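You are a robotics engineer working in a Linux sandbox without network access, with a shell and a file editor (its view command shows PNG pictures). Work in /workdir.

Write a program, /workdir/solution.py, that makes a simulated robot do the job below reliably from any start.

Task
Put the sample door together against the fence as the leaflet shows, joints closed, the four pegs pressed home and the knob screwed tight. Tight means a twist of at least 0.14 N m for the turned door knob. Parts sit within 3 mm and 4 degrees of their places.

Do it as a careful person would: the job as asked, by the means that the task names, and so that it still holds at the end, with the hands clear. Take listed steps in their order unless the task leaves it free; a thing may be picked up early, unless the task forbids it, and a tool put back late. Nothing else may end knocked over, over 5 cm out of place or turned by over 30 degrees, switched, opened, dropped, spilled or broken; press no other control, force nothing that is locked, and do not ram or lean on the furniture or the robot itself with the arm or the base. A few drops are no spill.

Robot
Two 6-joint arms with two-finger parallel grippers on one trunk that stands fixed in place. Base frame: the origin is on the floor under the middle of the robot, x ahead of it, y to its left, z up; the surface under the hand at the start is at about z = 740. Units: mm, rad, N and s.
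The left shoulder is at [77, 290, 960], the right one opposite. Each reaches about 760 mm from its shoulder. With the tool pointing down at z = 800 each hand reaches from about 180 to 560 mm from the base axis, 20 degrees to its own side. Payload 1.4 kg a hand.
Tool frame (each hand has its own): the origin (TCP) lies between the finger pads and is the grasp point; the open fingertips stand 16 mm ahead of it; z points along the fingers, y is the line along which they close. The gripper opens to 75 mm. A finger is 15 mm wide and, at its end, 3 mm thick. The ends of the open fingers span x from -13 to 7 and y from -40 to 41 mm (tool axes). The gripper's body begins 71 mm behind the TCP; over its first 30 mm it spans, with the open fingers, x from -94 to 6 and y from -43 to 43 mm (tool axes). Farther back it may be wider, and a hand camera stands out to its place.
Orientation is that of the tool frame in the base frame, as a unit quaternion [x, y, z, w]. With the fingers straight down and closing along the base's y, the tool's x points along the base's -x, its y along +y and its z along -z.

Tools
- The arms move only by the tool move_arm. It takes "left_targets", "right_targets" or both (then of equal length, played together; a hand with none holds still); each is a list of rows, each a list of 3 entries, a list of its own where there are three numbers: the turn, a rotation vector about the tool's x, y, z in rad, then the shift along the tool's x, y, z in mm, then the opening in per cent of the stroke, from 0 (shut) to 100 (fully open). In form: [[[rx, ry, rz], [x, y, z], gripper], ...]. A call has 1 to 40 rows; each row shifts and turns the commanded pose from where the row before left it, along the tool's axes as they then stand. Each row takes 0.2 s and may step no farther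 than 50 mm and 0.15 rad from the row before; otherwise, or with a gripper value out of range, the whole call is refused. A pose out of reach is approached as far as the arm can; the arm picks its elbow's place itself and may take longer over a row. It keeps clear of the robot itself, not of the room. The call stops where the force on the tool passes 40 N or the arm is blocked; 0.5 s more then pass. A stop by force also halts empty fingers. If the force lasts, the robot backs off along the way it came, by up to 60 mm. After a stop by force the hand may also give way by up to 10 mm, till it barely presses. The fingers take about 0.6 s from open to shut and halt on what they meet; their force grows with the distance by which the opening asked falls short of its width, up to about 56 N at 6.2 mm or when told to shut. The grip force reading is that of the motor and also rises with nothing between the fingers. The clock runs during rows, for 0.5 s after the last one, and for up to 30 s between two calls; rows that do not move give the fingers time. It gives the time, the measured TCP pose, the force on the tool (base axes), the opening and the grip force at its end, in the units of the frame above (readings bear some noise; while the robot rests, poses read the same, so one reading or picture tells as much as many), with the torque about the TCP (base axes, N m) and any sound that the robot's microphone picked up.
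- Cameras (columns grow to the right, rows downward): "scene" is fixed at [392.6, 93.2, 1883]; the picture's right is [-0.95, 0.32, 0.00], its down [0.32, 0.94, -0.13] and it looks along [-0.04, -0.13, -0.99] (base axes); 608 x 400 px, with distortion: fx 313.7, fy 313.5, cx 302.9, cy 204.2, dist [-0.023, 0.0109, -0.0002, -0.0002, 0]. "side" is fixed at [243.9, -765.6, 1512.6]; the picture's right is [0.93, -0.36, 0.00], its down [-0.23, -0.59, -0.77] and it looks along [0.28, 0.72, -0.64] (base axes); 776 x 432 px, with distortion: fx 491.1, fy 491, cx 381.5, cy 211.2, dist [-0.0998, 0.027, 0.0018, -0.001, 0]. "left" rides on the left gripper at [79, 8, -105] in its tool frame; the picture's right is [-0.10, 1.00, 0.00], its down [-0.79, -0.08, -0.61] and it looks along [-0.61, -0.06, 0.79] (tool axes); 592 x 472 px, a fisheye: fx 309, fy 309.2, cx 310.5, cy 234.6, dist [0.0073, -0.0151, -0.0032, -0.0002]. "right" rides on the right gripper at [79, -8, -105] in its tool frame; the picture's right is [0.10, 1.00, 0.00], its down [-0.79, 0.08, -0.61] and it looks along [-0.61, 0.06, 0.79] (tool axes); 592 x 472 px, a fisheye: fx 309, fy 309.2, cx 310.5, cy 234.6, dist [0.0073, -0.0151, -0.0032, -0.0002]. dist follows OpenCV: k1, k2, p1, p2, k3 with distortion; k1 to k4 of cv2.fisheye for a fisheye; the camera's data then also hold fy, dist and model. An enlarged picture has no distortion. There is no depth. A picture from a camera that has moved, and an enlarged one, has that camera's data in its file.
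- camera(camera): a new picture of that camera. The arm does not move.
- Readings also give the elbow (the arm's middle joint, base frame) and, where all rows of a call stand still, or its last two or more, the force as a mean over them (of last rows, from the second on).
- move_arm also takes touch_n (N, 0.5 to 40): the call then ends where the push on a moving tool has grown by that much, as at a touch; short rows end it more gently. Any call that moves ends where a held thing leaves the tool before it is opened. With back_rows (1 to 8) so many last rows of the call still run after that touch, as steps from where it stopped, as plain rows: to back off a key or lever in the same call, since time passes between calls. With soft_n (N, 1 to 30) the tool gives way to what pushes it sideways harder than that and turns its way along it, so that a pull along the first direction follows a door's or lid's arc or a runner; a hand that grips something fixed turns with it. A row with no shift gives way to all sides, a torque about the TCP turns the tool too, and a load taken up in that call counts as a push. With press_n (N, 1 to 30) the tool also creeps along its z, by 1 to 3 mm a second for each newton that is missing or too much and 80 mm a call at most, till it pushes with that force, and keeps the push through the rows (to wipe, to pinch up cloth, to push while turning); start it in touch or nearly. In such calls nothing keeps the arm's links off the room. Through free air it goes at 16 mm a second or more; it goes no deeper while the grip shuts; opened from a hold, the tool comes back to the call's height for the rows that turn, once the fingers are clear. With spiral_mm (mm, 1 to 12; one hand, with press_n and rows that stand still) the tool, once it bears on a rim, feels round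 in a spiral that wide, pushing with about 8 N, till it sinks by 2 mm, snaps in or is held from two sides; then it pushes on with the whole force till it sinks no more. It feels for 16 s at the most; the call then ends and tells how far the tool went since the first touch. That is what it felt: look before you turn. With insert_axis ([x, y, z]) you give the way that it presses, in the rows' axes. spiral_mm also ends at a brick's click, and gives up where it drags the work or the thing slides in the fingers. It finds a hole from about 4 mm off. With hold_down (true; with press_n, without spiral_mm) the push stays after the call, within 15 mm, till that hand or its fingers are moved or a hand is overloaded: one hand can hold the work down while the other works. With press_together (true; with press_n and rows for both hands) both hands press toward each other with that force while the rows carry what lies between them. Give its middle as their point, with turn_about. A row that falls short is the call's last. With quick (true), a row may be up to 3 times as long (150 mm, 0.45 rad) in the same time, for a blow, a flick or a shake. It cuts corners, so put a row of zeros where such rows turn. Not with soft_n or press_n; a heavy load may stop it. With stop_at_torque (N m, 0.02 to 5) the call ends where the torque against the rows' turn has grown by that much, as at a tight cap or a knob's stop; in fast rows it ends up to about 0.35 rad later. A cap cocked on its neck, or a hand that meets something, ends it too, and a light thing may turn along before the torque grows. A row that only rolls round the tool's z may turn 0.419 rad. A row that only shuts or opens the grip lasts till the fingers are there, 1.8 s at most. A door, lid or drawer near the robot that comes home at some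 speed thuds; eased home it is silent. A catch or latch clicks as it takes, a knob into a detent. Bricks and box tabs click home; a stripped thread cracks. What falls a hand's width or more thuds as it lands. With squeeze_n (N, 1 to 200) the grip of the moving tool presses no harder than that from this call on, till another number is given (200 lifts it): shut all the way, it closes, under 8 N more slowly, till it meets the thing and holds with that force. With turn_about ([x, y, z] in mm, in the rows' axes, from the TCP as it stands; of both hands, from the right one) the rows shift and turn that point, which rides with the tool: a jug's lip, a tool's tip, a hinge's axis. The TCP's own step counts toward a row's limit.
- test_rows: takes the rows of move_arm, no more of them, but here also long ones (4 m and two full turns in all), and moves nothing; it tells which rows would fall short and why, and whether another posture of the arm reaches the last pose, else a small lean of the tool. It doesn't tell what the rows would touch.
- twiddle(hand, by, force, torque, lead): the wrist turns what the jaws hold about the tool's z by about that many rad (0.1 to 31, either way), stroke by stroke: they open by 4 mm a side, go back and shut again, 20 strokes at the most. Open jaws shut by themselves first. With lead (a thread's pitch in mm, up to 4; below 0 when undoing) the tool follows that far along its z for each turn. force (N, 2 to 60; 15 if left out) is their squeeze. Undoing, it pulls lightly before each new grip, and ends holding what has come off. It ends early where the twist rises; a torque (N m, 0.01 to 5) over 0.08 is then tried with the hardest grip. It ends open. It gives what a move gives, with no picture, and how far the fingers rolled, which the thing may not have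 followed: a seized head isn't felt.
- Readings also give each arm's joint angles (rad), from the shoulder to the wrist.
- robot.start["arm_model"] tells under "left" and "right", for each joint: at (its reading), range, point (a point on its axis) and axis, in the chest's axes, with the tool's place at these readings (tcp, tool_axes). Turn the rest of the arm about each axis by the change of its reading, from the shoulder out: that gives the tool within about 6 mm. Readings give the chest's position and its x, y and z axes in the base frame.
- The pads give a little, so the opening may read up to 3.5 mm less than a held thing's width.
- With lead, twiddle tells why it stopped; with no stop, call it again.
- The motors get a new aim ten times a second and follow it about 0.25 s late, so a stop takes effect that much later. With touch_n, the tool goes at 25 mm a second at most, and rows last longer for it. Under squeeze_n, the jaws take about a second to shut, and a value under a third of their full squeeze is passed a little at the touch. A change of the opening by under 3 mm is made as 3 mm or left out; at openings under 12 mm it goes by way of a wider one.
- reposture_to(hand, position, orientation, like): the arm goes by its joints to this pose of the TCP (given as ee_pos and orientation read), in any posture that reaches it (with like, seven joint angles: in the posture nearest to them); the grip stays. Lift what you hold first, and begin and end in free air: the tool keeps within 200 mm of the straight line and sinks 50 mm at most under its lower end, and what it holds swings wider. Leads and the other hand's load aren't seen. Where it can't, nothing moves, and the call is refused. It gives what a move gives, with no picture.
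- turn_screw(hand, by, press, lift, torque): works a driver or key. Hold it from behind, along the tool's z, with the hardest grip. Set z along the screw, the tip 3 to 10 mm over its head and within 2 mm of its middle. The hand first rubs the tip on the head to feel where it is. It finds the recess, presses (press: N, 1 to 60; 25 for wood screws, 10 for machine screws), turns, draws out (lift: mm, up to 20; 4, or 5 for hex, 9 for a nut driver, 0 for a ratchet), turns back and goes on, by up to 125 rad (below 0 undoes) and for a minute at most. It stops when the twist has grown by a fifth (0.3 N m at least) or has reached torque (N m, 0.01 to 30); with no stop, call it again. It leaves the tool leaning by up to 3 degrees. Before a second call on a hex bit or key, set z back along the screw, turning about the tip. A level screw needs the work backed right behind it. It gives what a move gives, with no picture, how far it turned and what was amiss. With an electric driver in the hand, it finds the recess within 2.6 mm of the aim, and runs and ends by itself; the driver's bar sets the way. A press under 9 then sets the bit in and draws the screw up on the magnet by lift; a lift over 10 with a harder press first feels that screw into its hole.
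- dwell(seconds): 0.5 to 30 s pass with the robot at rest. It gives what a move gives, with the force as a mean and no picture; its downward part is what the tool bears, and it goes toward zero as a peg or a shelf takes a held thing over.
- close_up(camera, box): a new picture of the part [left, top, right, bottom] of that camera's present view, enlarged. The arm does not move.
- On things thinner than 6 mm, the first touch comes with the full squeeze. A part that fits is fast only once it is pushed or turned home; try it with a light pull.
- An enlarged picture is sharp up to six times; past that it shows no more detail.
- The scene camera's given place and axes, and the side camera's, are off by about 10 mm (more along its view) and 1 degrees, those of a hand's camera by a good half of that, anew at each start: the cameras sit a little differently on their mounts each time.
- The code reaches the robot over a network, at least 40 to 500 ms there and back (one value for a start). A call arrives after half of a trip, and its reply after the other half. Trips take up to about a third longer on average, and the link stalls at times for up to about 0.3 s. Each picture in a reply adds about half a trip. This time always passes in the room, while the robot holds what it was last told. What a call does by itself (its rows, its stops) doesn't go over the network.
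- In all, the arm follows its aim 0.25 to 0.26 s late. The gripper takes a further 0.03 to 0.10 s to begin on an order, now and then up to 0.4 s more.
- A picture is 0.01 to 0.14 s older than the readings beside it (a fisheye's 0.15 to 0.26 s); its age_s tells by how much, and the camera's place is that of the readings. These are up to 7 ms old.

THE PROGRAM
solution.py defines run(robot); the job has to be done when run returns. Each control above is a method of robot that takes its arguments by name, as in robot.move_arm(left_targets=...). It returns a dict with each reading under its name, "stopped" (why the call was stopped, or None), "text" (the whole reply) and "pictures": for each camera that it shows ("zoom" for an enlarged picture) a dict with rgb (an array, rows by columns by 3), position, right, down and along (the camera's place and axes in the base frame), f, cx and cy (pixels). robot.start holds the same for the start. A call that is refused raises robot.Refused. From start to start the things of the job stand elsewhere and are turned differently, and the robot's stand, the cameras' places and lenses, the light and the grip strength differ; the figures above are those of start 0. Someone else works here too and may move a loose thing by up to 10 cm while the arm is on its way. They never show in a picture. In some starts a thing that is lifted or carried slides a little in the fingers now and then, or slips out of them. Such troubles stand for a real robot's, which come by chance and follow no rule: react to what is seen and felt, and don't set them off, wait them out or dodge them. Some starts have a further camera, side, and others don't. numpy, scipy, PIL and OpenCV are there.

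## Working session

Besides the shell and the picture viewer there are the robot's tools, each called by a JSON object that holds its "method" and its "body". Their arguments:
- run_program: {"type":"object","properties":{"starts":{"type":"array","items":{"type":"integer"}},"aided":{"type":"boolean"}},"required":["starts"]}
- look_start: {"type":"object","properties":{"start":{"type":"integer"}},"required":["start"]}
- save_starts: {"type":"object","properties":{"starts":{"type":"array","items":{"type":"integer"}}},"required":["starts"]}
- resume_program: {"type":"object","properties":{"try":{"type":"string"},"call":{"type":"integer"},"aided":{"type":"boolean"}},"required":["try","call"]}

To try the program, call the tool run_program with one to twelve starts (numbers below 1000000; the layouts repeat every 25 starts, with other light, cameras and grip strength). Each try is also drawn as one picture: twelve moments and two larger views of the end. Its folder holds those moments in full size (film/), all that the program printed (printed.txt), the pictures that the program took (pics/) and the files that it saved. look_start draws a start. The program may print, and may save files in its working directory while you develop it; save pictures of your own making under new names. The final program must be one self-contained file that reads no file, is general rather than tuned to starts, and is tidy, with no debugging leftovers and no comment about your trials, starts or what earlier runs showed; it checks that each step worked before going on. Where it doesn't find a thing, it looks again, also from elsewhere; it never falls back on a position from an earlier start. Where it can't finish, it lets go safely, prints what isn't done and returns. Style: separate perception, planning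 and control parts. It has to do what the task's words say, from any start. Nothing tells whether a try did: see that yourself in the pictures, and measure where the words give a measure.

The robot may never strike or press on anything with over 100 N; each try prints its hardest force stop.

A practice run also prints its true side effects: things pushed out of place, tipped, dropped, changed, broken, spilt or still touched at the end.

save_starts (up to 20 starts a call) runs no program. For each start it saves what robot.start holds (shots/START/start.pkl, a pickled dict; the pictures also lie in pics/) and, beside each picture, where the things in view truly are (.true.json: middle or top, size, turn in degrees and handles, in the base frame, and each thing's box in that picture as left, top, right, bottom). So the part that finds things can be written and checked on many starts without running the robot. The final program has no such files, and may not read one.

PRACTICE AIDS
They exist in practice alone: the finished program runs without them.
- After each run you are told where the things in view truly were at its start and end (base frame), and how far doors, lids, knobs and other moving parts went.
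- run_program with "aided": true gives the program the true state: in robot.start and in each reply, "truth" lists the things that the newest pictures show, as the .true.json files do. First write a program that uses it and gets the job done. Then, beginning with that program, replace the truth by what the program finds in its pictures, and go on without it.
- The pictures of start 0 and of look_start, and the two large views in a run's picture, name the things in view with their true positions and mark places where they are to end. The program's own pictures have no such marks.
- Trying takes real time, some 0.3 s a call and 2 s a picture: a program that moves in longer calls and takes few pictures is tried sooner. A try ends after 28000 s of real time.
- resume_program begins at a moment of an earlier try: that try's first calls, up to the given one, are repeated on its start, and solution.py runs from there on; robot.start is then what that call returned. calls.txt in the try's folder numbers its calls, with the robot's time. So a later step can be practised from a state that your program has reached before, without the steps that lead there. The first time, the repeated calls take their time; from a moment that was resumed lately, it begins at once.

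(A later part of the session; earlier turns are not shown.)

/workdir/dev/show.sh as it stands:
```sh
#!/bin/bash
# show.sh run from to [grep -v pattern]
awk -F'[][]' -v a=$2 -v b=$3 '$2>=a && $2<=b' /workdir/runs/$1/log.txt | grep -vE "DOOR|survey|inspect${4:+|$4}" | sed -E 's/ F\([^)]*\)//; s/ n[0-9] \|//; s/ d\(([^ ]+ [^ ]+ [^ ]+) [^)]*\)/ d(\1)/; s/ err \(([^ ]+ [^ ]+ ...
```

```bash
cd /workdir && W=200 dev/show.sh 041_start319 394 462; echo; W=200 dev/show.sh 041_start210 437 458
```

```text
[394] look #95 r (-110.2 2.3 68.1 90.6 0.7) sh 0.70/654 d(0.2 0.7 0.2) tongued (-112.9 1.4 0 0.2 0) 0.55/278 T(1.4 1.6 -0.5 0 0)
[394] ===== pushing the tongued stile home t=756 real=1203
[395] swing r (-327.1 -467.9 229.3 -56.8 1.3) e(-1.4 0.3 0.5)
[396] swing l (-114 141.2 67.9 0.2 10) e(-3.7 -2.1 -3.4)
[397] look #96 l (-108.2 142.8 70.9 0.2 10.8) sh 0.80/1611 d(2.1 -0.5 -0.3) tongued (-111.5 3.3 0 -0.1 0) 0.92/397 T(0 -0.3 -0.5 0 0)
[399] line (-112 143.1 21.4 -0.1 10) e(1.7 -1.4 0.2)
[400] settle 1x left (0.4 -0.9 0 0.2 0 -0.3)
[401] look #97 l (-111.7 144.3 20.9 0.2 10) sh 0.76/1055 d(0.7 0.3 -0.5) tongued (-111.5 3.5 0 -0.1 0) 0.89/321 T(0 -0.5 -0.5 0 0)
[402] line (-112.4 136.9 21.4 -0.1 10) e(-2.4 -1.2 -0.8)
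[403] line (-113.6 135 21 -0.1 10) e(-2 -2.2 -0.6) f(-0 -0 0)
[404] line (-114 134.7 20.9 -0.1 10) e(-1.8 -1.2 -0.3) f(-0 -0 0)
[405] line (-114.1 134.4 21 -0.1 10) e(-1.2 -0.9 -0.2) f(-0 -1 0)
[406] line (-113.9 134.4 21.1 -0.1 10) e(-1.5 0.4 -0.8) f(-0 -1 0)
[407] look #98 l (-111.7 133.8 22.2 0.1 10.1) sh 0.76/1063 d(0.7 -0.2 0.3) tongued (-111.5 -0.8 0 0 0) 0.88/328 T(0 -1.2 -0.5 0 0)
[408] line (-111.7 139.8 26.2 0.1 10.1) e(1 2 1.1)
[409] line (-112.8 137.7 67.9 -0.2 9.6) e(-2.5 0.9 -0.3)
[410] look #99 l (-110.4 136.4 67.8 -0.4 9.8) sh 0.77/1521 d(-0.1 -0.4 -0.3) tongued (-111.5 -1.1 0 0 0) 0.91/403 T(0 -0.9 -0.5 0 0)
[411] swing l (-150.8 -1.1 68.3 0 25) e(-1 -2.1 -1.3)
[412] look #100 l (-150.2 0.3 69.6 0.1 24.6) sh 0.79/2166 d(-0.4 -0.6 0.1) tongued (-112.6 -1.4 0 0 0) 0.92/398 T(1.1 -0.6 -0.5 0 0)
[414] line (-152 -1.4 21.8 0 25) e(-0.6 0 0.3)
[415] line (-157.4 -1.5 25.5 0.3 25.1) e(0.6 0.4 4)
[416] line (-158 -1.9 68.3 0.4 24.9) e(-0.7 0.9 -0.6)
[417] look #101 l (-157.5 -2.8 68.6 0.4 24.9) sh 0.77/1868 d(-0.2 0 -0.2) tongued (-112.7 -1.4 0 0 0) 0.91/390 T(1.2 -0.6 -0.5 0 0)
[417] ===== pushing the tongued stile home t=800 real=1252
[418] swing l (-334.1 535.8 227.8 60.5 2.2) e(-1.2 0.7 0.3)
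[419] swing r (-113.4 -141.2 67.9 0 10) e(-1.2 2.4 -2.3)
[420] look #102 r (-111 -143.1 69.9 -0.6 10.6) sh 0.72/1470 d(1.3 0.4 -0.3) tongued (-111.4 -2.4 0 0.1 0) 0.90/319 T(-0.1 0.4 -0.5 0 0)
[422] line (-112 -142.2 21.4 0.1 10) e(-0.3 0.8 -0.7)
[423] look #103 r (-110.7 -143.3 21.7 -0.2 10.4) sh 0.71/1022 d(1 -0.4 -0.4) tongued (-111.4 -2.4 0 0 0) 0.94/256 T(-0.1 0.4 -0.5 0 0)
[424] line (-111.7 -135.5 21.4 0 10) e(0.2 2.3 0.1)
[425] line (-111.6 -133.9 21.4 0 10) e(0.7 2.4 -0.7) f(-0 0 0)
[426] line (-111.3 -133.4 21.1 0 10) e(-0.2 2.2 -1.1) f(-0 1 0)
[427] line (-111.6 -133.2 20.7 0 10) e(-0.7 0.2 -1.3) f(-0 1 0)
[428] look #104 r (-110.4 -133.7 22 -0.2 10.1) sh 0.73/1033 d(0.4 -0.3 -0.1) tongued (-111.1 0.9 0 0 0) 0.93/257 T(-0.4 1.1 -0.5 0 0)
[429] line (-110.4 -139.7 26 -0.2 10.1) e(0.6 -2 0)
[430] line (-111 -137.8 67.9 0 10.1) e(0.3 1.3 -0.7)
[431] look #105 r (-111.5 -138.6 68.3 0 10) sh 0.73/1434 d(-0.2 0.5 -0.3) tongued (-111 1.3 0 0.1 0) 0.92/326 T(-0.5 1.7 -0.6 0 0)
[432] swing r (-150.4 1.3 68.3 0.1 25) e(-2.1 2.4 -1.3)
[433] look #106 r (-149.5 -0.7 69.3 -0.2 25) sh 0.78/2085 d(-1.2 0.3 -0.2) tongued (-112.5 2.4 0.1 0.1 0) 0.91/398 T(1 0.5 -0.6 0 0)
[435] line (-151.8 2.3 21.8 0.1 25) e(-1 0.7 -0.4)
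[436] line (-156.8 1.7 26.1 -0.3 25) e(0.7 0 0.4)
[437] line (-157.5 1.7 68.3 -0.1 24.8) e(0.3 0.1 -0.9)
[438] look #107 r (-157.7 1.5 69.3 -0.1 24.9) sh 0.79/1797 d(0.1 0 0.1) tongued (-112.5 2.5 0.1 0.2 0) 0.91/397 T(1 0.5 -0.6 0 0)
[438] ===== pushing the tongued stile home t=840 real=1296
[439] swing r (-327 -469.1 229.1 -57 1.4) e(1.2 -1 -0.2)
[440] swing l (-113.6 142.3 67.9 0.2 10) e(-1.5 -2 -1.7)
[441] look #108 l (-110.7 143.7 69.2 0.2 10) sh 0.79/1572 d(1.3 -0.6 -0.4) tongued (-111.3 3.1 0.1 0.1 0) 0.89/398 T(-0.2 -0.1 -0.6 0 0)
[443] line (-112.1 142.9 21.4 0.1 10) e(0.2 -0.7 0.8)
[444] look #109 l (-111.5 143.6 20.5 0.3 10.5) sh 0.75/1050 d(0.7 -0.1 -0.1) tongued (-111.3 3.2 0.1 0.1 0) 0.87/320 T(-0.2 -0.2 -0.6 0 0)
[445] line (-112.2 136.6 21.4 0.1 10) e(-0.9 -1.1 -0.3)
[446] line (-112.7 134.9 21.3 0.1 10) e(0 -1.7 -0.5) f(0 -0 0)
[447] line (-112.5 134.5 21.1 0.1 10) e(-0.5 -1.3 -0.9) f(0 -0 0)
[448] line (-112.6 134.4 20.8 0.1 10) e(-0.2 -0.8 -1) f(0 -0 0)
[449] line (-112.5 134.4 20.6 0.1 10) e(0.5 -1 0.7) f(0 -1 0)
[450] line (-112.1 134.4 21.4 0.1 10) e(0.3 1.3 0) f(0 -1 0)
[451] look #110 l (-112.2 133.7 21.2 -0.1 10.2) sh 0.76/1033 d(0.2 0.7 -0.1) tongued (-111.1 -1 0.1 0.2 0) 0.90/325 T(-0.4 -1 -0.6 0 0)
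[452] line (-112.3 139.7 25.2 -0.1 10.2) e(3.4 2.1 1.7)
[453] line (-115.6 137.6 67.9 -0.6 9.7) e(-0.3 -0.2 -1)
[454] look #111 l (-115.2 137.1 68.8 -0.7 10) sh 0.76/1532 d(0.1 -0.7 -0.1) tongued (-111.2 -1.3 0.1 0.1 0) 0.90/403 T(-0.3 -0.7 -0.6 0 0)
[455] swing l (-150.5 -1.4 68.3 0.1 25) e(0.8 -3.3 -1)
[456] look #112 l (-151.7 1.4 69.2 0 24.5) sh 0.79/2169 d(-0.4 -0.4 0) tongued (-112.4 -1.6 0.1 0.1 0) 0.91/395 T(0.9 -0.4 -0.6 0 0)
[458] line (-151.8 -1.7 21.8 0.1 25) e(-0.4 0.2 0)
[459] line (-157.4 -1.9 25.8 0.3 25.2) e(-1.2 -2 2.7)
[460] line (-156.3 0 68.3 0.4 25) e(-0.5 0.5 -0.6)
[461] look #113 l (-156 -0.7 68.6 0.4 25.1) sh 0.78/1892 d(-0.3 -0.2 -0.2) tongued (-112.4 -1.6 0.1 0.1 0.1) 0.93/397 T(0.9 -0.4 -0.6 0 0)
[461] ===== pushing the tongued stile home t=882 real=1344
[462] swing l (-333.5 536.3 227.7 60.4 2.2) e(-2.3 -0.9 0.5)

[437] look #100 r (-107.8 0.9 70.4 90.4 10.3) sh 0.66/708 d(0.3 0.3 1.1) tongued (-112.4 4.5 0 0.2 0) 0.46/296 T(0.9 1.5 -0.5 0 0)
[437] ===== pushing the tongued stile home t=772 real=1246
[438] swing r (-322.9 -457.1 231.8 -58.5 1.5) e(-2 -1.2 -3.5)
[439] swing l (-113.5 144.3 67.9 0.2 10) e(-3 -7.5 6.5)
[440] look #101 l (-109.5 151.9 61.2 0.7 9.2) sh 0.79/1445 d(1 0.2 -0.2) tongued (-111.2 6.1 0 0 0) 0.94/383 T(-0.3 -0.1 -0.5 0 0)
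[442] line (-111.8 145.9 21.4 0 10) e(-0.8 -6.3 1.8)
[443] settle 1x left (-1.1 0.3 0.9 -0.5 0.2 0.3)
[444] look #102 l (-110.3 146.8 19.9 -0.3 10.3) sh 0.76/1067 d(0.4 1.3 -0.6) tongued (-111.2 6.2 0 0 0) 0.91/319 T(-0.3 -0.2 -0.5 0 0)
[445] line (-110.7 138 21.4 0 10) e(-0.4 -0.9 1.6)
[446] line (-111 135.6 22.2 0 10) e(-0.3 1.1 0.6) f(-0 -0 -0)
[447] look #103 l (-110.7 134.2 21.6 0.5 10.3) sh 0.76/1081 d(0 -0.3 0) tongued (-111.3 -0.5 0 0.1 0) 0.91/329 T(-0.2 -1.5 -0.5 0 0)
[448] line (-110.7 140.2 25.6 0.5 10.3) e(5.1 3.4 4.5)
[449] line (-115.8 136.8 67.9 0.5 9.6) e(-1.1 0.9 2.6)
[450] look #104 l (-114.5 135.1 65.6 0.4 10.1) sh 0.75/1509 d(0.2 -0.7 0.3) tongued (-111.2 -0.9 0 0 0) 0.86/403 T(-0.3 -2.1 -0.5 0 0)
[451] swing l (-150.6 -0.9 68.3 0 25) e(0.1 0 0.3)
[452] look #105 l (-151.8 -0.7 66.8 -0.1 24.6) sh 0.74/2168 d(-1.1 0.2 -1.2) tongued (-112.3 -2.3 0 0 0) 0.95/387 T(0.8 -0.7 -0.5 0 0)
[454] line (-151.7 -2.3 21.8 0 25) e(-1.7 0.8 0)
[455] settle 1x left (-1 0.2 0 0.1 -0.2 -0.5)
[456] line (-156.7 -2.5 25.8 0.5 24.8) e(1 -0.5 2.2)
[457] line (-157.7 -2 68.3 0.3 24.6) e(-0.7 1.1 0.1)
[458] look #106 l (-157.1 -2.7 67.9 0.4 24.8) sh 0.76/1879 d(-0.1 0.4 -0.2) tongued (-112.3 -2.4 0 0 0) 0.92/396 T(0.8 -0.6 -0.5 0 0)
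[458] ===== pushing the tongued stile home t=812 real=1291
```

```bash
cd /workdir && cat src/50_arm.py
```

```text
# ----------------------------------------------------------------------------
# Control: the arms
# ----------------------------------------------------------------------------

JOINTS = [0, 1, 3, 4, 5, 6]
SHOULDER = 1
STIFFNESS = np.array([80.0, 80.0, 80.0, 10.0, 10.0, 10.0]) * 1000
FRICTION_LAG = np.radians([0.5, 1.8, 0.8, 1.0, 0.8, 0.8])
SLIP_NOISE = np.radians([0.1, 0.2, 0.3, 0.2, 0.15, 0.13])
SLIDING = np.radians([0.3, 0.15, 0.15, 0.15, 0.15, 0.15])
PLAY = np.radians(0.25)
WEIGHT_SAG = np.radians([0, 0.2, 0.2, 0.5, 0.5, 0.5])
USUAL_WEIGHTS = np.array([0, 8, 5, 0.6, 0, 0])
POSE_NOISE = spread(0.15, 0.1)
JOINT_NOISE = math.radians(0.03)
STRAIGHTEST_ELBOW = 0.6
LENS = (79, 0, -105, 1)
BASE_FRONT = 195.0
BASE_TOP = 865.0
CROSSING = 160.0
TIP = (0, 0, FINGERTIP)
NO_FORCE = np.zeros(3)
FULL_SQUEEZE = 200
PUSHING_PACE = 18.0


class Chain:
    """An arm's kinematics, as the robot states them."""

    def __init__(self, start, side):
        model = start["arm_model"][side]
        chest = pose(start["chest position"], Rotation.from_matrix(np.transpose(start["chest axes"])).as_matrix())
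        self.zero = np.array(model["at"])[JOINTS]
        self.low, self.high = np.array(model["range"])[JOINTS].T
        self.low[2] = STRAIGHTEST_ELBOW - 0.1
        self.pivots = carry(chest, np.array(model["point"])[JOINTS])
        self.axes = unit(np.array(model["axis"])[JOINTS]) @ chest[:3, :3].T
        self.screws = np.zeros((6, 4, 4))
        self.screws[:, :3, :3] = np.cross(np.eye(3), self.axes[:, None])
        self.screws[:, :3, 3] = np.cross(self.pivots, self.axes)
        self.tool = chest @ pose(model["tcp"], Rotation.from_matrix(np.transpose(model["tool_axes"])).as_matrix())

    def frames(self, joints):
        """The tool's pose, and each joint's axis and a point on it. Takes one set of joints or many."""
        angles = (joints - self.zero)[..., None, None]
        steps = np.eye(4) + np.sin(angles) * self.screws + (1 - np.cos(angles)) * (self.screws @ self.screws)
        links = np.stack(list(itertools.accumulate(np.moveaxis(steps, -3, 0), np.matmul)), axis=-3)
        axes, pivots = (np.einsum("...nij,nj->...ni", links[..., :3, :3], items) for items in (self.axes, self.pivots))
        return links[..., -1, :, :] @ self.tool, axes, pivots + links[..., :3, 3]

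    def place(self, joints):
        return self.frames(joints)[0]

    def jacobian(self, joints, point=(0, 0, 0)):
        """How a point of the tool shifts, and how the tool turns, with each joint."""
        tool, axes, pivots = self.frames(joints)
        return np.vstack([np.cross(axes, carry(tool, point) - pivots).T, axes.T])

    def guess(self, targets):
        """Joints that head the arm and the hand about the right way for these poses."""
        def bearing(p):
            return np.arctan2(p[..., 1, 3] - self.pivots[0, 1], p[..., 0, 3] - self.pivots[0, 0])
        swing = bearing(targets) - bearing(self.tool)
        turn = targets[..., :3, :3] @ self.tool[:3, :3].T
        yaw = np.arctan2(turn[..., 1, 0] - turn[..., 0, 1], turn[..., 0, 0] + turn[..., 1, 1])
        joints = np.tile(self.zero, (*swing.shape, 1))
        joints[..., 0] += swing * np.sign(self.axes[0, 2])
        joints[..., 5] = wrap(joints[..., 5] + (yaw - swing) * np.sign(self.axes[5, 2]))
        return joints

    def solve(self, targets, joints):
        """The joints for one pose or many, from nearby ones; NaN where there are none."""
        for _ in range(20):
            tool, axes, pivots = self.frames(joints)
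            turn = rotation_vector(targets[..., :3, :3] @ np.swapaxes(tool[..., :3, :3], -1, -2))
            error = np.concatenate([targets[..., :3, 3] - tool[..., :3, 3], 200 * turn], axis=-1)
            missed = np.linalg.norm(error, axis=-1, keepdims=True) > 0.005
            if not missed.any():
                break
            slopes = np.concatenate([np.cross(axes, tool[..., None, :3, 3] - pivots), 200 * axes], axis=-1)
            step = np.linalg.solve(slopes @ np.swapaxes(slopes, -1, -2) + 4 * np.eye(6), slopes @ error[..., None])[..., 0]
            joints = joints + step / np.maximum(1, np.abs(step).max(axis=-1, keepdims=True) / 0.5)
        return np.where(missed, np.nan, joints)

    def margin(self, joints):
        """How far the joints are from their ends, and the hand from where the robot won't let it go; below 0 if beyond.

        The hand's camera is kept off the robot's base, and the hand off the other arm's side.
        """
        tool = self.place(joints)
        lens = tool @ LENS
        clear = np.minimum(np.maximum(lens[..., 0] - BASE_FRONT, lens[..., 2] - BASE_TOP),
                           CROSSING + np.sign(self.pivots[0, 1]) * tool[..., 1, 3]) / 150
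        return np.nan_to_num(np.minimum(np.minimum(joints - self.low, self.high - joints).min(axis=-1), clear), nan=-1.0)

    def weights(self, joints):
        """About how the arm's own weight loads each joint (N m)."""
        tool, axes, pivots = self.frames(joints)
        masses = np.array([0, 1.4, 1.0, 0.45, 0.4, 0.8])
        centres = (pivots + np.vstack([pivots[1:], tool[:3, 3]])) / 2
        return np.array([masses[j:] @ np.cross(centres[j:] - pivots[j], (0, 0, -0.00981)) @ axes[j] for j in range(6)])


class Calibration:
    """Where an arm's tool truly is over the kit, learnt from its camera (a Kalman filter).

    The unknowns are the kit's pose, the tool's pose on the wrist, and for each
    joint an offset, its give under weight, its play and a passing error.
    """

    PASSING = np.radians([0.15, 0.1, 0.12, 0.15, 0.15, 0.15])

    def __init__(self, chain, kit):
        self.chain = chain
        self.kit = kit
        self.state = np.zeros(36)
        self.covariance = np.diag(np.concatenate([
            spread(20, 1.5, 2, 0.2), spread(4, 0.7), np.radians(np.full(6, 2.0)),
            (0.0001, 0.002, 0.002, 0.005, 0.01, 0.001), np.radians([0.25, 0.06, 0.08, 0.08, 0.08, 0.08]),
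            self.PASSING]) ** 2)
        self.seen_at = chain.zero

    def kept(self, joints):
        """How much of the passing error is left this far from the last picture."""
        return math.exp(-np.linalg.norm(joints - self.seen_at) / 0.5)

    def factors(self, joints, play):
        return np.hstack([np.eye(6), np.diag(self.chain.weights(joints)), np.diag(play), np.eye(6) * self.kept(joints)])

    def frames(self):
        return nudge(self.kit, self.state[:6]), nudge(np.eye(4), self.state[6:12])

    def tool(self, joints, play):
        kit, wrist = self.frames()
        return inverse(kit) @ self.chain.place(joints + self.factors(joints, play) @ self.state[12:]) @ wrist

    def true_joints(self, targets, near=None):
        kit, wrist = self.frames()
        targets = kit @ targets @ inverse(wrist)
        return self.chain.solve(targets, self.chain.guess(targets) if near is None else near)

    def joints(self, target, near, play):
        """The readings at which the tool truly has a pose; NaN if there are none."""
        true = self.true_joints(target, near)
        readings = true - self.factors(true, play) @ self.state[12:]
        return true - self.factors(readings, play) @ self.state[12:]

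    def margins(self, targets):
        """How far the joints would be from their ends at each of many poses."""
        return self.chain.margin(self.true_joints(targets) - self.state[12:18])

    def bearing(self, place):
        """The yaw in which a place on the kit lies from the shoulder."""
        away = place[:3, 3] - carry(inverse(self.frames()[0]), self.chain.pivots[0])
        return math.atan2(away[1], away[0])

    def expect(self, joints, play, mount):
        """Get ready for a picture from here. Gives the camera's pose and its covariance."""
        kept = self.kept(joints)
        self.state[30:] *= kept
        self.covariance[30:] *= kept
        self.covariance[:, 30:] *= kept
        self.covariance[30:, 30:] += np.diag(self.PASSING ** 2) * (1.2 - kept ** 2)
        self.seen_at = joints
        camera, state = self.tool(joints, play) @ mount, self.state
        self.slopes = np.empty((6, len(state)))
        for index, step in enumerate(1e-5 * np.eye(len(state))):
            self.state = state + step
            self.slopes[:, index] = gap(camera, self.tool(joints, play) @ mount) / 1e-5
        self.state, self.camera = state, camera
        return camera, self.slopes @ self.covariance @ self.slopes.T

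    def learn(self, camera, covariance):
        """Take in what the picture made of the expected camera."""
        expected = self.slopes @ self.covariance @ self.slopes.T
        gain = self.covariance @ self.slopes.T @ np.linalg.inv(expected)
        self.state = self.state + gain @ gap(self.camera, camera)
        self.covariance = self.covariance - gain @ (expected - covariance) @ gain.T


class Lag:
    """By how much each joint stays behind its command (a Kalman filter).

    The unknowns are how far the robot's command lies from where it is thought to be,
    each joint's bias and its lag from friction (both in part from the arm's weight).
    """

    def __init__(self, chain):
        self.chain = chain
        self.state = np.r_[np.zeros(18), FRICTION_LAG, np.zeros(6)]
        self.covariance = np.diag(np.r_[np.zeros(6), np.radians(np.full(6, 0.15)), WEIGHT_SAG, 0.25 * FRICTION_LAG,
                                        WEIGHT_SAG] ** 2)

    def factors(self, joints, direction):
        weights = self.chain.weights(joints)
        return np.hstack([np.eye(6), np.diag(weights), np.diag(direction),
                          np.diag(direction * (np.abs(weights) - USUAL_WEIGHTS))])

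    def lead(self, joints, direction):
        return self.factors(joints, direction * np.ones(6)) @ self.state[6:]

    def twists(self, joints):
        _, axes, pivots = self.chain.frames(joints)
        return np.vstack([np.cross(pivots, axes).T, axes.T])

    def forget_command(self, joints, doubt):
        twists = self.twists(joints) * doubt
        self.covariance[:6] = self.covariance[:, :6] = 0
        self.covariance[:6, :6] = twists @ twists.T

    def learn(self, joints, lag, direction, way):
        """Take in the lag after a move, and give the correction for the commanded pose.

        Direction tells which way each joint slid last (0 if it stuck). A lag
        that is far from the expected one comes from a touch and counts little.
        """
        self.covariance[6:12, 6:12] += np.eye(6) * math.radians(0.02 + 0.1 * min(way, 1.0)) ** 2
        rows = np.hstack([-np.linalg.inv(self.twists(joints)), self.factors(joints, direction)])
        noise = np.diag(np.where(direction != 0, SLIP_NOISE, FRICTION_LAG) ** 2)
        expected, surprise = rows @ self.covariance @ rows.T, lag - rows @ self.state
        oddness = surprise @ np.linalg.solve(expected + noise, surprise)
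        gain = self.covariance @ rows.T @ np.linalg.inv(expected + noise * max(1.0, oddness / 20) ** 2)
        self.state = self.state + gain @ surprise
        self.covariance = self.covariance - gain @ rows @ self.covariance
        correction = pose(self.state[:3].copy(), rotation(self.state[3:6]))
        self.state[:6] = 0
        return correction


class Arm:
    """Moves one hand to true poses over the kit, in spite of soft joints with friction."""

    def __init__(self, robot, side):
        self.robot = robot
        self.side = side
        self.chain = Chain(robot.start, side)
        self.lag = Lag(self.chain)
        self.play = np.zeros(6)
        self.snaps = 0
        self.joints = np.array(robot.start[f"{side}_joint angles"])[JOINTS]
        self.read(robot.start)
        self.find_command(SLIP_NOISE)
        self.grip = 100.0
        self.calibration = None
        self.stated_mount = inverse(self.reading) @ stated_pose(robot.start["pictures"][side])
        self.mount = None
        self.held = None
        self.hold = None
        self.parked = False

    def read(self, reply):
        """Take in a reply. The joints' coarse readings are refined by that of the tool's pose."""
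        joints = np.array(reply[f"{self.side}_joint angles"])[JOINTS]
        tool = pose(reply[f"{self.side}_ee_pos"], Rotation.from_quat(reply[f"{self.side}_orientation"]).as_matrix())
        slopes = self.chain.jacobian(joints) / POSE_NOISE[:, None]
        joints += np.linalg.solve(slopes.T @ slopes + np.eye(6) / JOINT_NOISE ** 2,
                                  slopes.T @ (gap(self.chain.place(joints), tool) / POSE_NOISE))
        self.pass_through(joints)
        self.opening = reply[f"{self.side}_gripper_width"]
        self.reading = tool
        self.snaps += "snap" in str(reply.get("heard"))
        self.reply = reply

    def pass_through(self, joints):
        self.play = np.clip(self.play + (joints - self.joints) / PLAY, -1, 1)
        self.joints = joints

    @property
    def tool(self):
        return self.calibration.tool(self.joints, self.play)

    @property
    def is_shut(self):
        return self.opening < 3

    @property
    def load(self):
        """The pose of what the hand holds."""
        return self.tool @ self.hold

    def joints_for(self, target, near=None):
        joints = self.calibration.joints(target, near, self.play)
        if self.chain.margin(joints) < 0:
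            raise Trouble(f"the {self.side} arm can't reach {np.round(target[:3, 3])}")
        return joints

    def slopes(self, point, joints=None):
        """How a point of the tool shifts over the kit, and how the tool turns, with each joint."""
        slopes = self.chain.jacobian(self.joints if joints is None else joints, point)
        return twice(self.calibration.frames()[0][:3, :3].T) @ slopes

    def plunge(self, point):
        """Where a point of the tool goes for each mm of height as the shoulder alone turns."""
        way = self.slopes(point)[:3, SHOULDER]
        return way / way[2]

    def leaning(self, joints, force, point):
        """By how much the joints have to be led so that a point of the tool pushes with a force (and a torque, N mm)."""
        return self.slopes(point, joints)[:len(force)].T @ force / STIFFNESS

    @property
    def twist(self):
        """The torque (N m) against a clockwise turn about the vertical, with the arm's own friction."""
        return self.reply[f"{self.side}_torque"][2]

    def row(self, target):
        """The row that takes the command to a pose, rounded as the robot takes it."""
        step = inverse(self.commanded) @ target
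        turn, shift = rotation_vector(step[:3, :3]).round(4), step[:3, 3].round(1)
        self.commanded = self.commanded @ pose(shift, rotation(turn))
        return [turn.tolist(), shift.tolist(), float(self.grip)]

    def send(self, commands, rest=0, **options):
        """Run through joint commands, one a row, and stand still for some more rows."""
        rows, stride = [], 3.2 if options.get("quick") else 1
        for command in commands:
            whole = gap(self.commanded, self.chain.place(command))
            count = int(max(np.linalg.norm(whole[:3]) / 40, np.linalg.norm(whole[3:]) / 0.13) / stride) + 1
            rows += [self.row(self.chain.place(joints)) for joints in np.linspace(self.command, command, count + 1)[1:]]
            self.command = command
        rows += [[[0, 0, 0], [0, 0, 0], float(self.grip)]] * rest
        for first in range(0, len(rows), 40):
            self.read(self.robot.move_arm(**{f"{self.side}_targets": rows[first:first + 40]}, **options))
            trouble = self.reply["stopped"] or any("out of reach" in key for key in self.reply)
            if trouble:
                self.find_command(2 * FRICTION_LAG)
            if trouble and (commands or self.held or "left the tool" not in str(self.reply["stopped"])):
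                raise Trouble(f"the {self.side} arm stopped short: {self.reply['stopped'] or 'out of reach'}")
            if self.held and self.is_shut:
                raise Trouble(f"the {self.held.kind} has slipped out of the {self.side} hand")

    def find_command(self, doubt):
        """Where the robot has set the command by itself, take it to lie where the arm is."""
        self.command = self.joints + self.lag.lead(self.joints, 0)
        self.commanded = self.chain.place(self.command)
        self.lag.forget_command(self.joints, doubt)

    def run(self, path, force=None, point=TIP):
        """Follow a path of joint readings. Each joint that is to move is led by its lag, the others rest in the middle.

        A move in touch has a force, with which a point of the tool pushes.
        """
        stops = np.vstack([self.joints, *path])
        directions = np.sign(np.diff(stops, axis=0)) * (np.abs(np.diff(stops, axis=0)) > 1e-5)
        if len(path) > 1:
            path, directions = stops, np.vstack([directions[0], directions])
        self.send([joints + self.lag.lead(joints, direction) + (0 if force is None else self.leaning(joints, force, point))
                   for joints, direction in zip(path, directions)], rest=1)
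        moved = (self.joints - np.where(directions[-1] > 0, stops.min(axis=0), stops.max(axis=0))) * directions[-1]
        self.play = np.where(moved > 2 * PLAY, directions[-1], self.play)
        if force is None:
            slid, way = np.where(moved > SLIDING, directions[-1], 0), float(np.linalg.norm(self.joints - stops[0]))
            self.commanded = self.lag.learn(self.joints, self.command - self.joints, slid, way) @ self.commanded
            self.command = self.chain.solve(self.commanded, self.command)

    def swing(self, target, pace=30.0):
        """Go to a pose with the hand's height and lean kept even: straight with a load, else as the joints like best."""
        start, goal = self.tool, self.joints_for(target)
        count = int(1.3 * max(np.linalg.norm(gap(start, target)[:3]), 300 * np.abs(goal - self.joints).max()) / pace) + 3
        shares = np.arange(1, count + 1) / count
        leans = [pose((0, 0, end[2, 3]), rotation((0, 0, -heading(end))) @ end[:3, :3]) for end in (start, target)]
        path = []
        for share in 0.3 * shares + 0.7 * (3 * shares ** 2 - 2 * shares ** 3):
            plain = self.joints + share * (goal - self.joints)
            tool = self.calibration.tool(plain, self.play)
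            over = (blend(start, target, share) if self.held else tool)[:2, 3]
            even = self.calibration.joints(flat(*over, heading(tool)) @ blend(*leans, share), plain, self.play)
            path.append(even if self.chain.margin(even) > 0 else plain)
        self.run(path)
        if np.linalg.norm(self.error(target)[:3]) > 8:
            self.lag.forget_command(self.joints, 2 * FRICTION_LAG)

    def trace(self, targets, force=None, point=TIP):
        path = [self.joints]
        for target in targets:
            path.append(self.joints_for(target, path[-1]))
        self.run(path[1:], force, point)

    def line(self, target, pace=8.0, force=None, point=TIP):
        """Move the tool straight to a pose."""
        start = self.tool
        whole = gap(start, target)
        count = int(max(np.linalg.norm(whole[:3]), 150 * np.linalg.norm(whole[3:])) / pace) + 1
        self.trace([blend(start, target, share) for share in np.arange(1, count + 1) / count], force, point)

    def orbit(self, start, centre, angle, rise=0.0, force=None):
        """From a pose, turn the tool about the vertical through a point and raise it on the way."""
        count = int(abs(angle) / 0.125) + 1
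        self.trace([flat(*centre[:2], share * angle, share * rise) @ shifted(start, *-centre[:2])
                    for share in np.arange(1, count + 1) / count], force, carry(inverse(start), centre))

    def dip(self, depth, point):
        """Lower a point of the tool by the shoulder alone. That way is exact, as no other joint slips."""
        step = np.eye(6)[SHOULDER] * -depth / self.slopes(point)[2, SHOULDER]
        self.run([self.joints + step * share for share in (0.33, 0.67, 1)], NO_FORCE)

    def drive(self, start, end, direction, limit, tolerance, force):
        """Push something along with the fingertips, from one pose of the tool till they are close to another.

        The push grows as the hand is held back, up to a limit, and the hand is led back to its line as it strays.
        With a force, the push ends that much firmer.
        """
        length = gap(start @ pose(TIP), end @ pose(TIP))[:3] @ direction
        push, lead = 0.0, np.zeros(3)
        for _ in range(40):
            left = self.error(end, TIP)[:3] @ direction
            if left < tolerance or push > limit:
                break
            rest = max(left - PUSHING_PACE, 0.3 * left - tolerance, 0)
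            target = shifted(blend(end, start, min(rest / max(length, 0.01), 1)), *direction * min(length - rest, 0))
            self.line(shifted(target, *lead), 5, push * direction)
            error = self.error(target, TIP)[:3]
            give = direction @ self.slopes(TIP)[:3] @ self.leaning(self.joints, direction, TIP)
            push += 0.7 * (error @ direction) / give
            lead = np.clip(lead + 0.5 * (error - direction * (error @ direction)), -5, 5)
        if force and left < tolerance + 2:
            self.line(shifted(end, *(lead + direction)), 5, (np.clip(push, 0, 3) + force) * direction)

    def can_push(self, joints, force, point):
        """Whether the robot lets the command stay as far beyond the arm as this push needs."""
        lead = gap(self.chain.place(joints), self.chain.place(joints + self.leaning(joints, force, point)))
        return np.linalg.norm(lead[:3]) < 116 and np.linalg.norm(lead[3:]) < math.radians(15.3)

    def push(self, joints, force, point):
        """Push on something fixed, which the tool touches with the joints at these readings."""
        self.send([joints + self.lag.lead(joints, 0) + self.leaning(joints, force, point)], rest=1)

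    def thrust(self, joints, steady, peak, point):
        """From a steady push, push harder for a moment."""
        low, high = (joints + self.lag.lead(joints, 0) + self.leaning(joints, force, point) for force in (steady, peak))
        self.send([high, high, low, low], quick=True)

    def relax(self):
        self.run([self.joints], NO_FORCE)

    def error(self, target, point=(0, 0, 0)):
        """The step that would bring a point of the tool to where the target has it."""
        return gap(self.tool @ pose(point), target @ pose(point))

    def measure(self, tolerance, point, dipping):
        """Turns an error into shares of the tolerance. Before a dip, what counts sideways is where the dip would end."""
        scale = np.eye(6)
        if dipping:
            scale[:2, 2] = -self.plunge(point)[:2]
        return scale / tolerance[:, None]

    def correction(self, error, measure, point):
        """The joint steps likeliest to bring an error within its tolerance. Each joint that moves adds its slip."""
        slopes, wanted = measure @ self.slopes(point), measure @ error
        options = []
        for chosen in np.array(list(itertools.product((False, True), repeat=6)))[1:]:
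            step = np.zeros(6)
            step[chosen] = np.linalg.lstsq(slopes[:, chosen], wanted, rcond=None)[0]
            left = wanted - slopes @ step
            scatter = np.linalg.norm(slopes * SLIP_NOISE * np.where(chosen, 1, 0.15), axis=1)
            options.append((np.prod(ndtr((1 - left) / scatter) - ndtr((-1 - left) / scatter)), step))
        return max(options, key=lambda option: option[0])[1]

    def is_at(self, target, tolerance, point=(0, 0, 0), dipping=False):
        return np.abs(self.measure(tolerance, point, dipping) @ self.error(target, point)).max() <= 1

    def settle(self, target, tolerance, point=(0, 0, 0), dipping=False, tries=8):
        """Correct the pose till a point of the tool is within the tolerance, which widens a little with each try.

        A joint that hasn't moved is led a little farther the next time.
        """
        extra = np.zeros(6)
        for attempt in range(tries):
            if self.is_at(target, tolerance * (1 + 0.08 * attempt), point, dipping):
                return
            step = self.correction(self.error(target, point), self.measure(tolerance, point, dipping), point)
            extra *= extra * step > 0
            before = self.joints
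            self.run([before + step + extra])
            stuck = (np.abs(step) > 2 * SLIDING) & ((self.joints - before) * step < 0.3 * step ** 2)
            most = FRICTION_LAG * (0.5 if dipping else 1)
            extra = np.clip(extra + stuck * np.sign(step) * 2 * SLIDING, -most, most)
        error = self.error(target, point)
        if np.linalg.norm(error[:3]) > 5:
            raise Trouble(f"the {self.side} hand is held back by {error[:3].round()} mm")

    def set_opening(self, opening):
        self.grip = float(np.clip(100 * opening / STROKE, 0, 100))
        self.send([], 2)

    def shut(self, squeeze=FULL_SQUEEZE):
        self.grip = 0.0
        self.send([], 2, squeeze_n=squeeze)

    def picture(self):
        """A picture from the hand's camera, taken at rest."""
        for _ in range(3):
            picture = self.robot.camera(camera=self.side)["pictures"][self.side]
            drift = gap(self.reading, stated_pose(picture) @ inverse(self.stated_mount))
            if np.all(np.abs(drift) < spread(2, 0.6)):
                break
            self.send([], 1)
        return picture
```

```bash
cd /workdir && python3 dev/mont.py /tmp/m.jpg 2 runs/041_start319/v098.jpg runs/041_start319/v099.jpg runs/041_start319/v100.jpg runs/041_start319/v104.jpg && cat dev/crop.py dev/mont.py
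```

```text
"""crop.py out x0 y0 x1 y1 scale cols files..."""
import sys,cv2,numpy as np
out=sys.argv[1]; x0,y0,x1,y1=map(int,sys.argv[2:6]); s=float(sys.argv[6]); cols=int(sys.argv[7]); fs=sys.argv[8:]
ims=[cv2.resize(cv2.imread(f)[y0:y1,x0:x1],None,fx=s,fy=s,interpolation=cv2.INTER_CUBIC) for f in fs]
H=max(i.shape[0] for i in ims);W=max(i.shape[1] for i in ims)
M=np.zeros((-(-len(ims)//cols)*H,cols*W,3),np.uint8)
for k,i in enumerate(ims):
    y,x=k//cols*H,k%cols*W; M[y:y+i.shape[0],x:x+i.shape[1]]=i
    cv2.putText(M,fs[k].split('/')[-1][:-4],(x+3,y+14),0,0.5,(0,255,255),1)
cv2.imwrite(out,M)
import sys,cv2,numpy as np
out=sys.argv[1]; cols=int(sys.argv[2]); ims=[cv2.imread(f) for f in sys.argv[3:]]
H=max(i.shape[0] for i in ims);W=max(i.shape[1] for i in ims)
rows=-(-len(ims)//cols); M=np.zeros((rows*H,cols*W,3),np.uint8)
for k,i in enumerate(ims):
    y,x=k//cols*H,k%cols*W; M[y:y+i.shape[0],x:x+i.shape[1]]=i
    cv2.putText(M,sys.argv[3+k].split('/')[-1][:-4],(x+3,y+14),0,0.5,(0,255,255),1)
cv2.imwrite(out,M)
```

View /tmp/m.jpg

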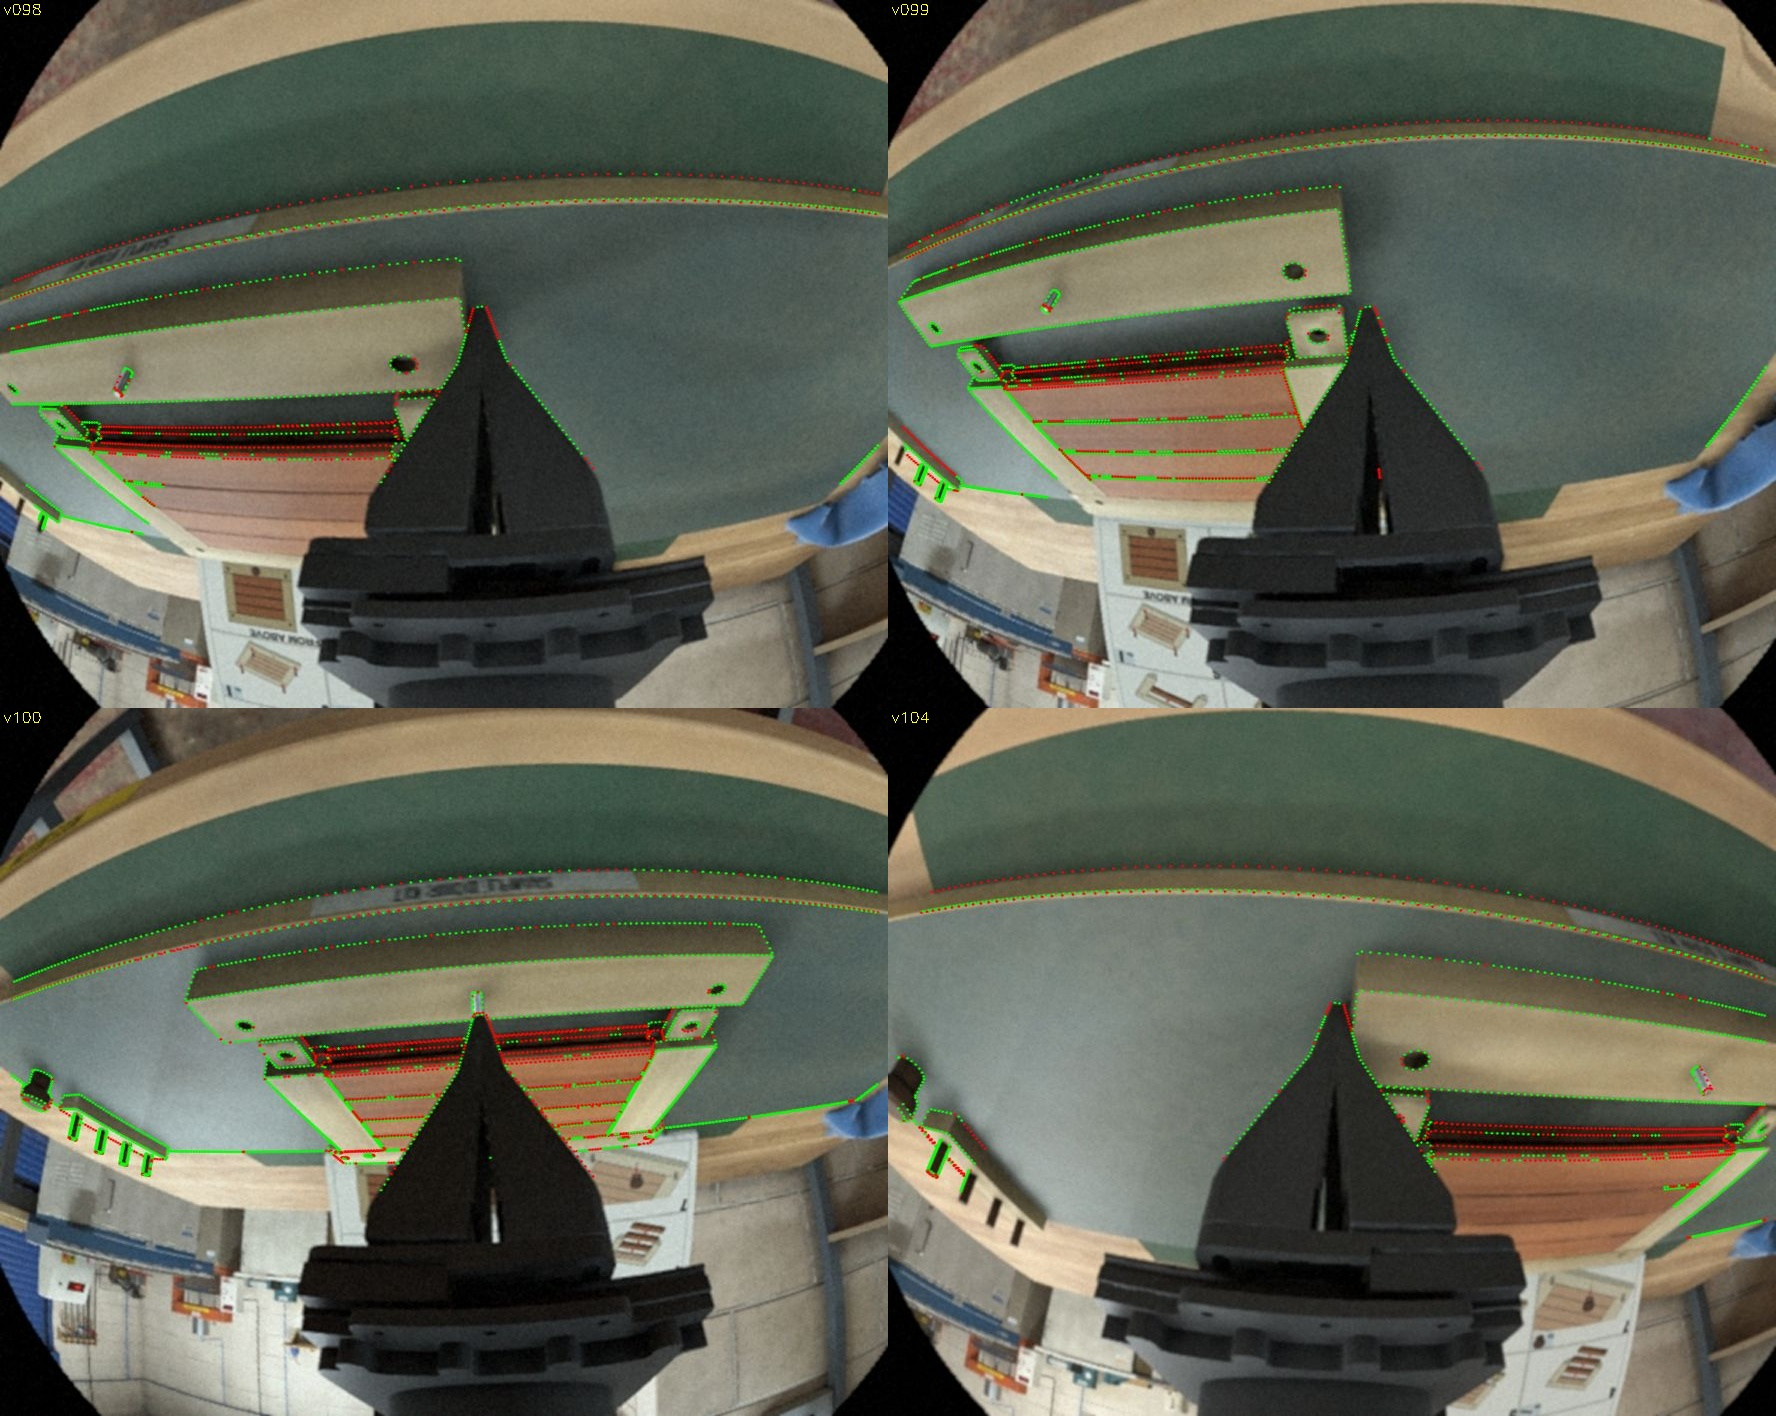

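```bash
cd /workdir && grep -m1 survey runs/041_start315/log.txt | cut -c1-600; W=200 dev/show.sh 041_start315 6 80 "line|settle|swing"
```

```text
[6] survey grooved(112.0 0.0 0.0 0.0 0.0) peg(5.0 -375.0 2.0 0.0 0.0) peg(41.4 -376.3 2.0 0.0 0.0) peg(79.2 -376.5 2.0 0.0 0.0) peg(116.9 -376.9 2.0 0.0 0.0) tongued(-117.7 -297.9 -0.0 0.3 0.0) rail(39.4 -212.8 -0.0 0.0 0.0) rail(39.3 -286.0 -0.0 -0.0 0.0) board(-178.1 201.6 -17.0 -0.8 0.0) board(-38.4 288.6 -0.0 -0.0 0.0) board(35.5 289.1 -0.0 -0.1 0.0) board(109.6 289.6 0.0 -0.3 0.0) knob(-48.8 -387.4 -0.0 -0.0 0.0)
[6] fetch board left grip (2.5 -35 25 -90 0) open 48 final False
[8] look #1 l (-65.5 93.5 137.4 0.4 15.2) sh 0.62/3400 d(-16.4 3 4.9) n1
[10] look #2 l (-93.3 133.8 115.9 -68.6 10.9) sh 0.68/1472 d(0.7 0.8 0.8) n1
[12] look #3 l (-26.7 245.4 103.4 -0.7 16.8) sh 0.62/2509 d(-3.2 -3.2 -4.4) n1
[12] fetch board left grip (2.5 0 19 -90 0) open 48 final False
[14] look #4 l (-176.1 201.4 69.4 -90.9 0.6) sh 0.69/1276 d(-2.1 -2.4 0.7) board (-179.7 204.7 -17 -1 0) 0.66/465 T(0.2 11.3 0 -1 0)
[17] look #5 l (-178.5 203.7 25.5 -91.4 0) sh 0.67/877 d(-0.1 -2.7 1.7) board (-179.5 204.6 -17 -0.9 0) 0.62/461 T(0 11.4 0 -1 0)
[22] look #6 l (-177.3 203.3 2.9 -90.9 0.1) sh 0.68/325 d(0.1 -0.9 0.3) board (-179.9 203.7 -16.7 -0.8 0.5) 0.52/359 T(0.3 12.3 -0.3 -1 0)
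[22] pick board opening 40.5 force 49.9
[25] look #7 l (-176.1 201.6 71.3 -90.9 0.3) sh 0.70/705 d(3.1 -0.5 0.5) board (-178.7 200.7 50.6 -0.8 0.5) 0.55/364 T(-0.8 14.2 0.4 -1 0)
[27] look #8 l (-125 299.4 66.9 89.1 0.9) sh 0.61/1297 d(-2.3 0.2 -3.2) board (-122.7 300.6 45.9 179.1 1.2) 0.64/367 T(2 13.4 -1 179 1)
[30] look #9 l (-123.2 298.2 23.9 90.3 0.3) sh 0.70/1096 d(-0.5 -0.4 -1.8) board (-120.6 299.3 3 -179.7 0.2) 0.60/366 T(2.1 12.7 0 -180 0)
[31] dip 3.6 -> (-122.2 299 0.5 -179.6 0.7)
[34] look #10 l (-122.9 298.1 67.9 90 0.2) sh 0.57/1934 d(-0.3 -0.3 -1) board (-121.5 298.7 0 -179.5 0) 0.52/471 T(1 13.3 0 -180 0)
[34] ===== laying the right rail t=87 real=183
[34] fetch rail right grip (-1.5 0 19.9 0 10) open 54 final True
[34] fetch rail right grip (-1.5 0 19.9 0 10) open 54 final True
[37] look #11 r (-60.8 -93.9 138.2 1 12.3) sh 0.59/2990 d(-13.2 -3 6.1) n1
[39] look #12 r (-92.5 -133.3 121.6 68.2 10.2) sh 0.67/1015 d(-2.4 1.5 6.1) n1
[41] look #13 r (-29.6 -246.9 104 0.9 17.4) sh 0.56/1935 d(-4.8 2.1 -1.5) n1 LOW rail(41 -287)0.40/278
[41] fetch rail right grip (-1.5 0 19.9 0 10) open 54 final True
[43] look #14 r (40.1 -286.1 72.3 0.2 10.6) sh 0.51/1446 d(1.3 -0.6 2.6) rail (40.6 -287.6 0 0.3 0) 0.45/219 T(-0.6 7.6 0 0 0)
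[46] look #15 r (35 -288.8 43 0.2 9.8) sh 0.52/1379 d(-2.7 0.3 1.2) rail (40.8 -287.7 0 0.3 0) 0.43/237 T(-0.8 7.7 0 0 0)
[50] look #16 r (38.9 -289.2 19.6 0.4 9.9) sh 0.55/988 d(-0.6 -1 -0.6) rail (41.1 -288.8 -0.6 -0.1 0.5) 0.43/210 T(-1.2 6.8 0.6 0 0)
[50] pick rail opening 37.4 force 49.2
[54] look #17 r (-16.1 -115.1 67.2 0.2 9.4) sh 0.62/1463 d(-1.7 -2.5 -1.3) rail (-13.4 -115.1 44.7 -0.4 1) 0.74/191 T(-0.7 10 2.3 0 1)
[57] look #18 r (-15.3 -113.1 28.9 0.9 9.6) sh 0.60/993 d(-1 -1.6 0.4) rail (-12.3 -112.6 6.5 0.3 0) 0.79/215 T(-0.7 10.6 1.5 0 1)
[59] look #19 r (-13.2 -111.6 26.3 0.8 10.1) sh 0.60/931 d(0.1 0.3 0.5) rail (-9.9 -111.1 3.9 0.3 0.6) 0.79/215 T(-1 10.2 1.1 0 1)
[60] dip 4.5 -> (-11 -111.6 0.5 0.3 0.2)
[63] look #20 r (-13.2 -111 68.5 0.8 9.8) sh 0.68/1734 d(-1 0.3 -2.3) rail (-12.2 -111.7 0 0.6 0) 0.83/223 T(0.2 9.7 0 0 0)
[63] ===== pushing the right rail home t=140 real=255
[65] look #21 r (-128.8 -114.6 70.4 0.7 26.9) sh 0.59/3063 d(0.3 -1.9 -0.5) rail (-12.2 -111.3 0 0.8 0) 0.80/235 T(0.2 9.3 0 0 0)
[79] look #22 r (-108.3 -111.3 67.6 1.4 26.5) sh 0.57/2955 d(-0.3 0.3 0.4) rail (0.9 -110.9 0 0.3 0) 0.77/187 T(-0.9 9.9 0 0 0)
[79] ===== pushing the right rail home t=167 real=297
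```

```bash
cd /workdir && grep -nE "TROUBLE|=====" runs/041_start301/log.txt | cut -c1-120 | head -30
```

```text
35:[34] ===== pushing the right rail home t=78 real=184
49:[46] ===== pushing the right rail home t=100 real=220
67:[65] ===== laying the left rail t=133 real=263
120:[117] ===== pushing the left rail home t=234 real=418
134:[129] ===== laying board 1 t=254 real=446
159:[151] ===== pushing board 1 home t=295 real=505
179:[169] ===== laying board 2 t=330 real=565
204:[191] ===== pushing board 2 home t=371 real=631
223:[208] ===== laying board 3 t=406 real=690
233:[215] pick TROUBLE the fingers missed the board
251:[240] pick TROUBLE the fingers missed the board
290:[276] inspect TROUBLE the board isn't where it was
340:[330] ===== pushing board 3 home t=651 real=1061
357:[346] ===== laying board 4 t=682 real=1109
400:[390] ===== pushing board 4 home t=759 real=1231
416:[404] ===== squaring the rails for the tongued stile t=787 real=1275
424:[414] ===== laying the tongued stile t=802 real=1291
449:[438] ===== pushing the tongued stile home t=850 real=1362
483:[470] ===== pushing the tongued stile home t=907 real=1437
521:[506] ===== pressing peg 1 home t=965 real=1534
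563:[546] ===== pressing peg 2 home t=1026 real=1644
622:[603] ===== pressing peg 3 home t=1123 real=1789
658:[637] ===== pushing the tongued stile home t=1178 real=1878
669:[646] ===== pressing peg 4 home t=1194 real=1899
701:[680] ===== screwing the knob tight t=1245 real=1973
774:[788] ===== pushing the tongued stile home t=1538 real=2490
794:[807] ===== None t=1570 real=2549
```

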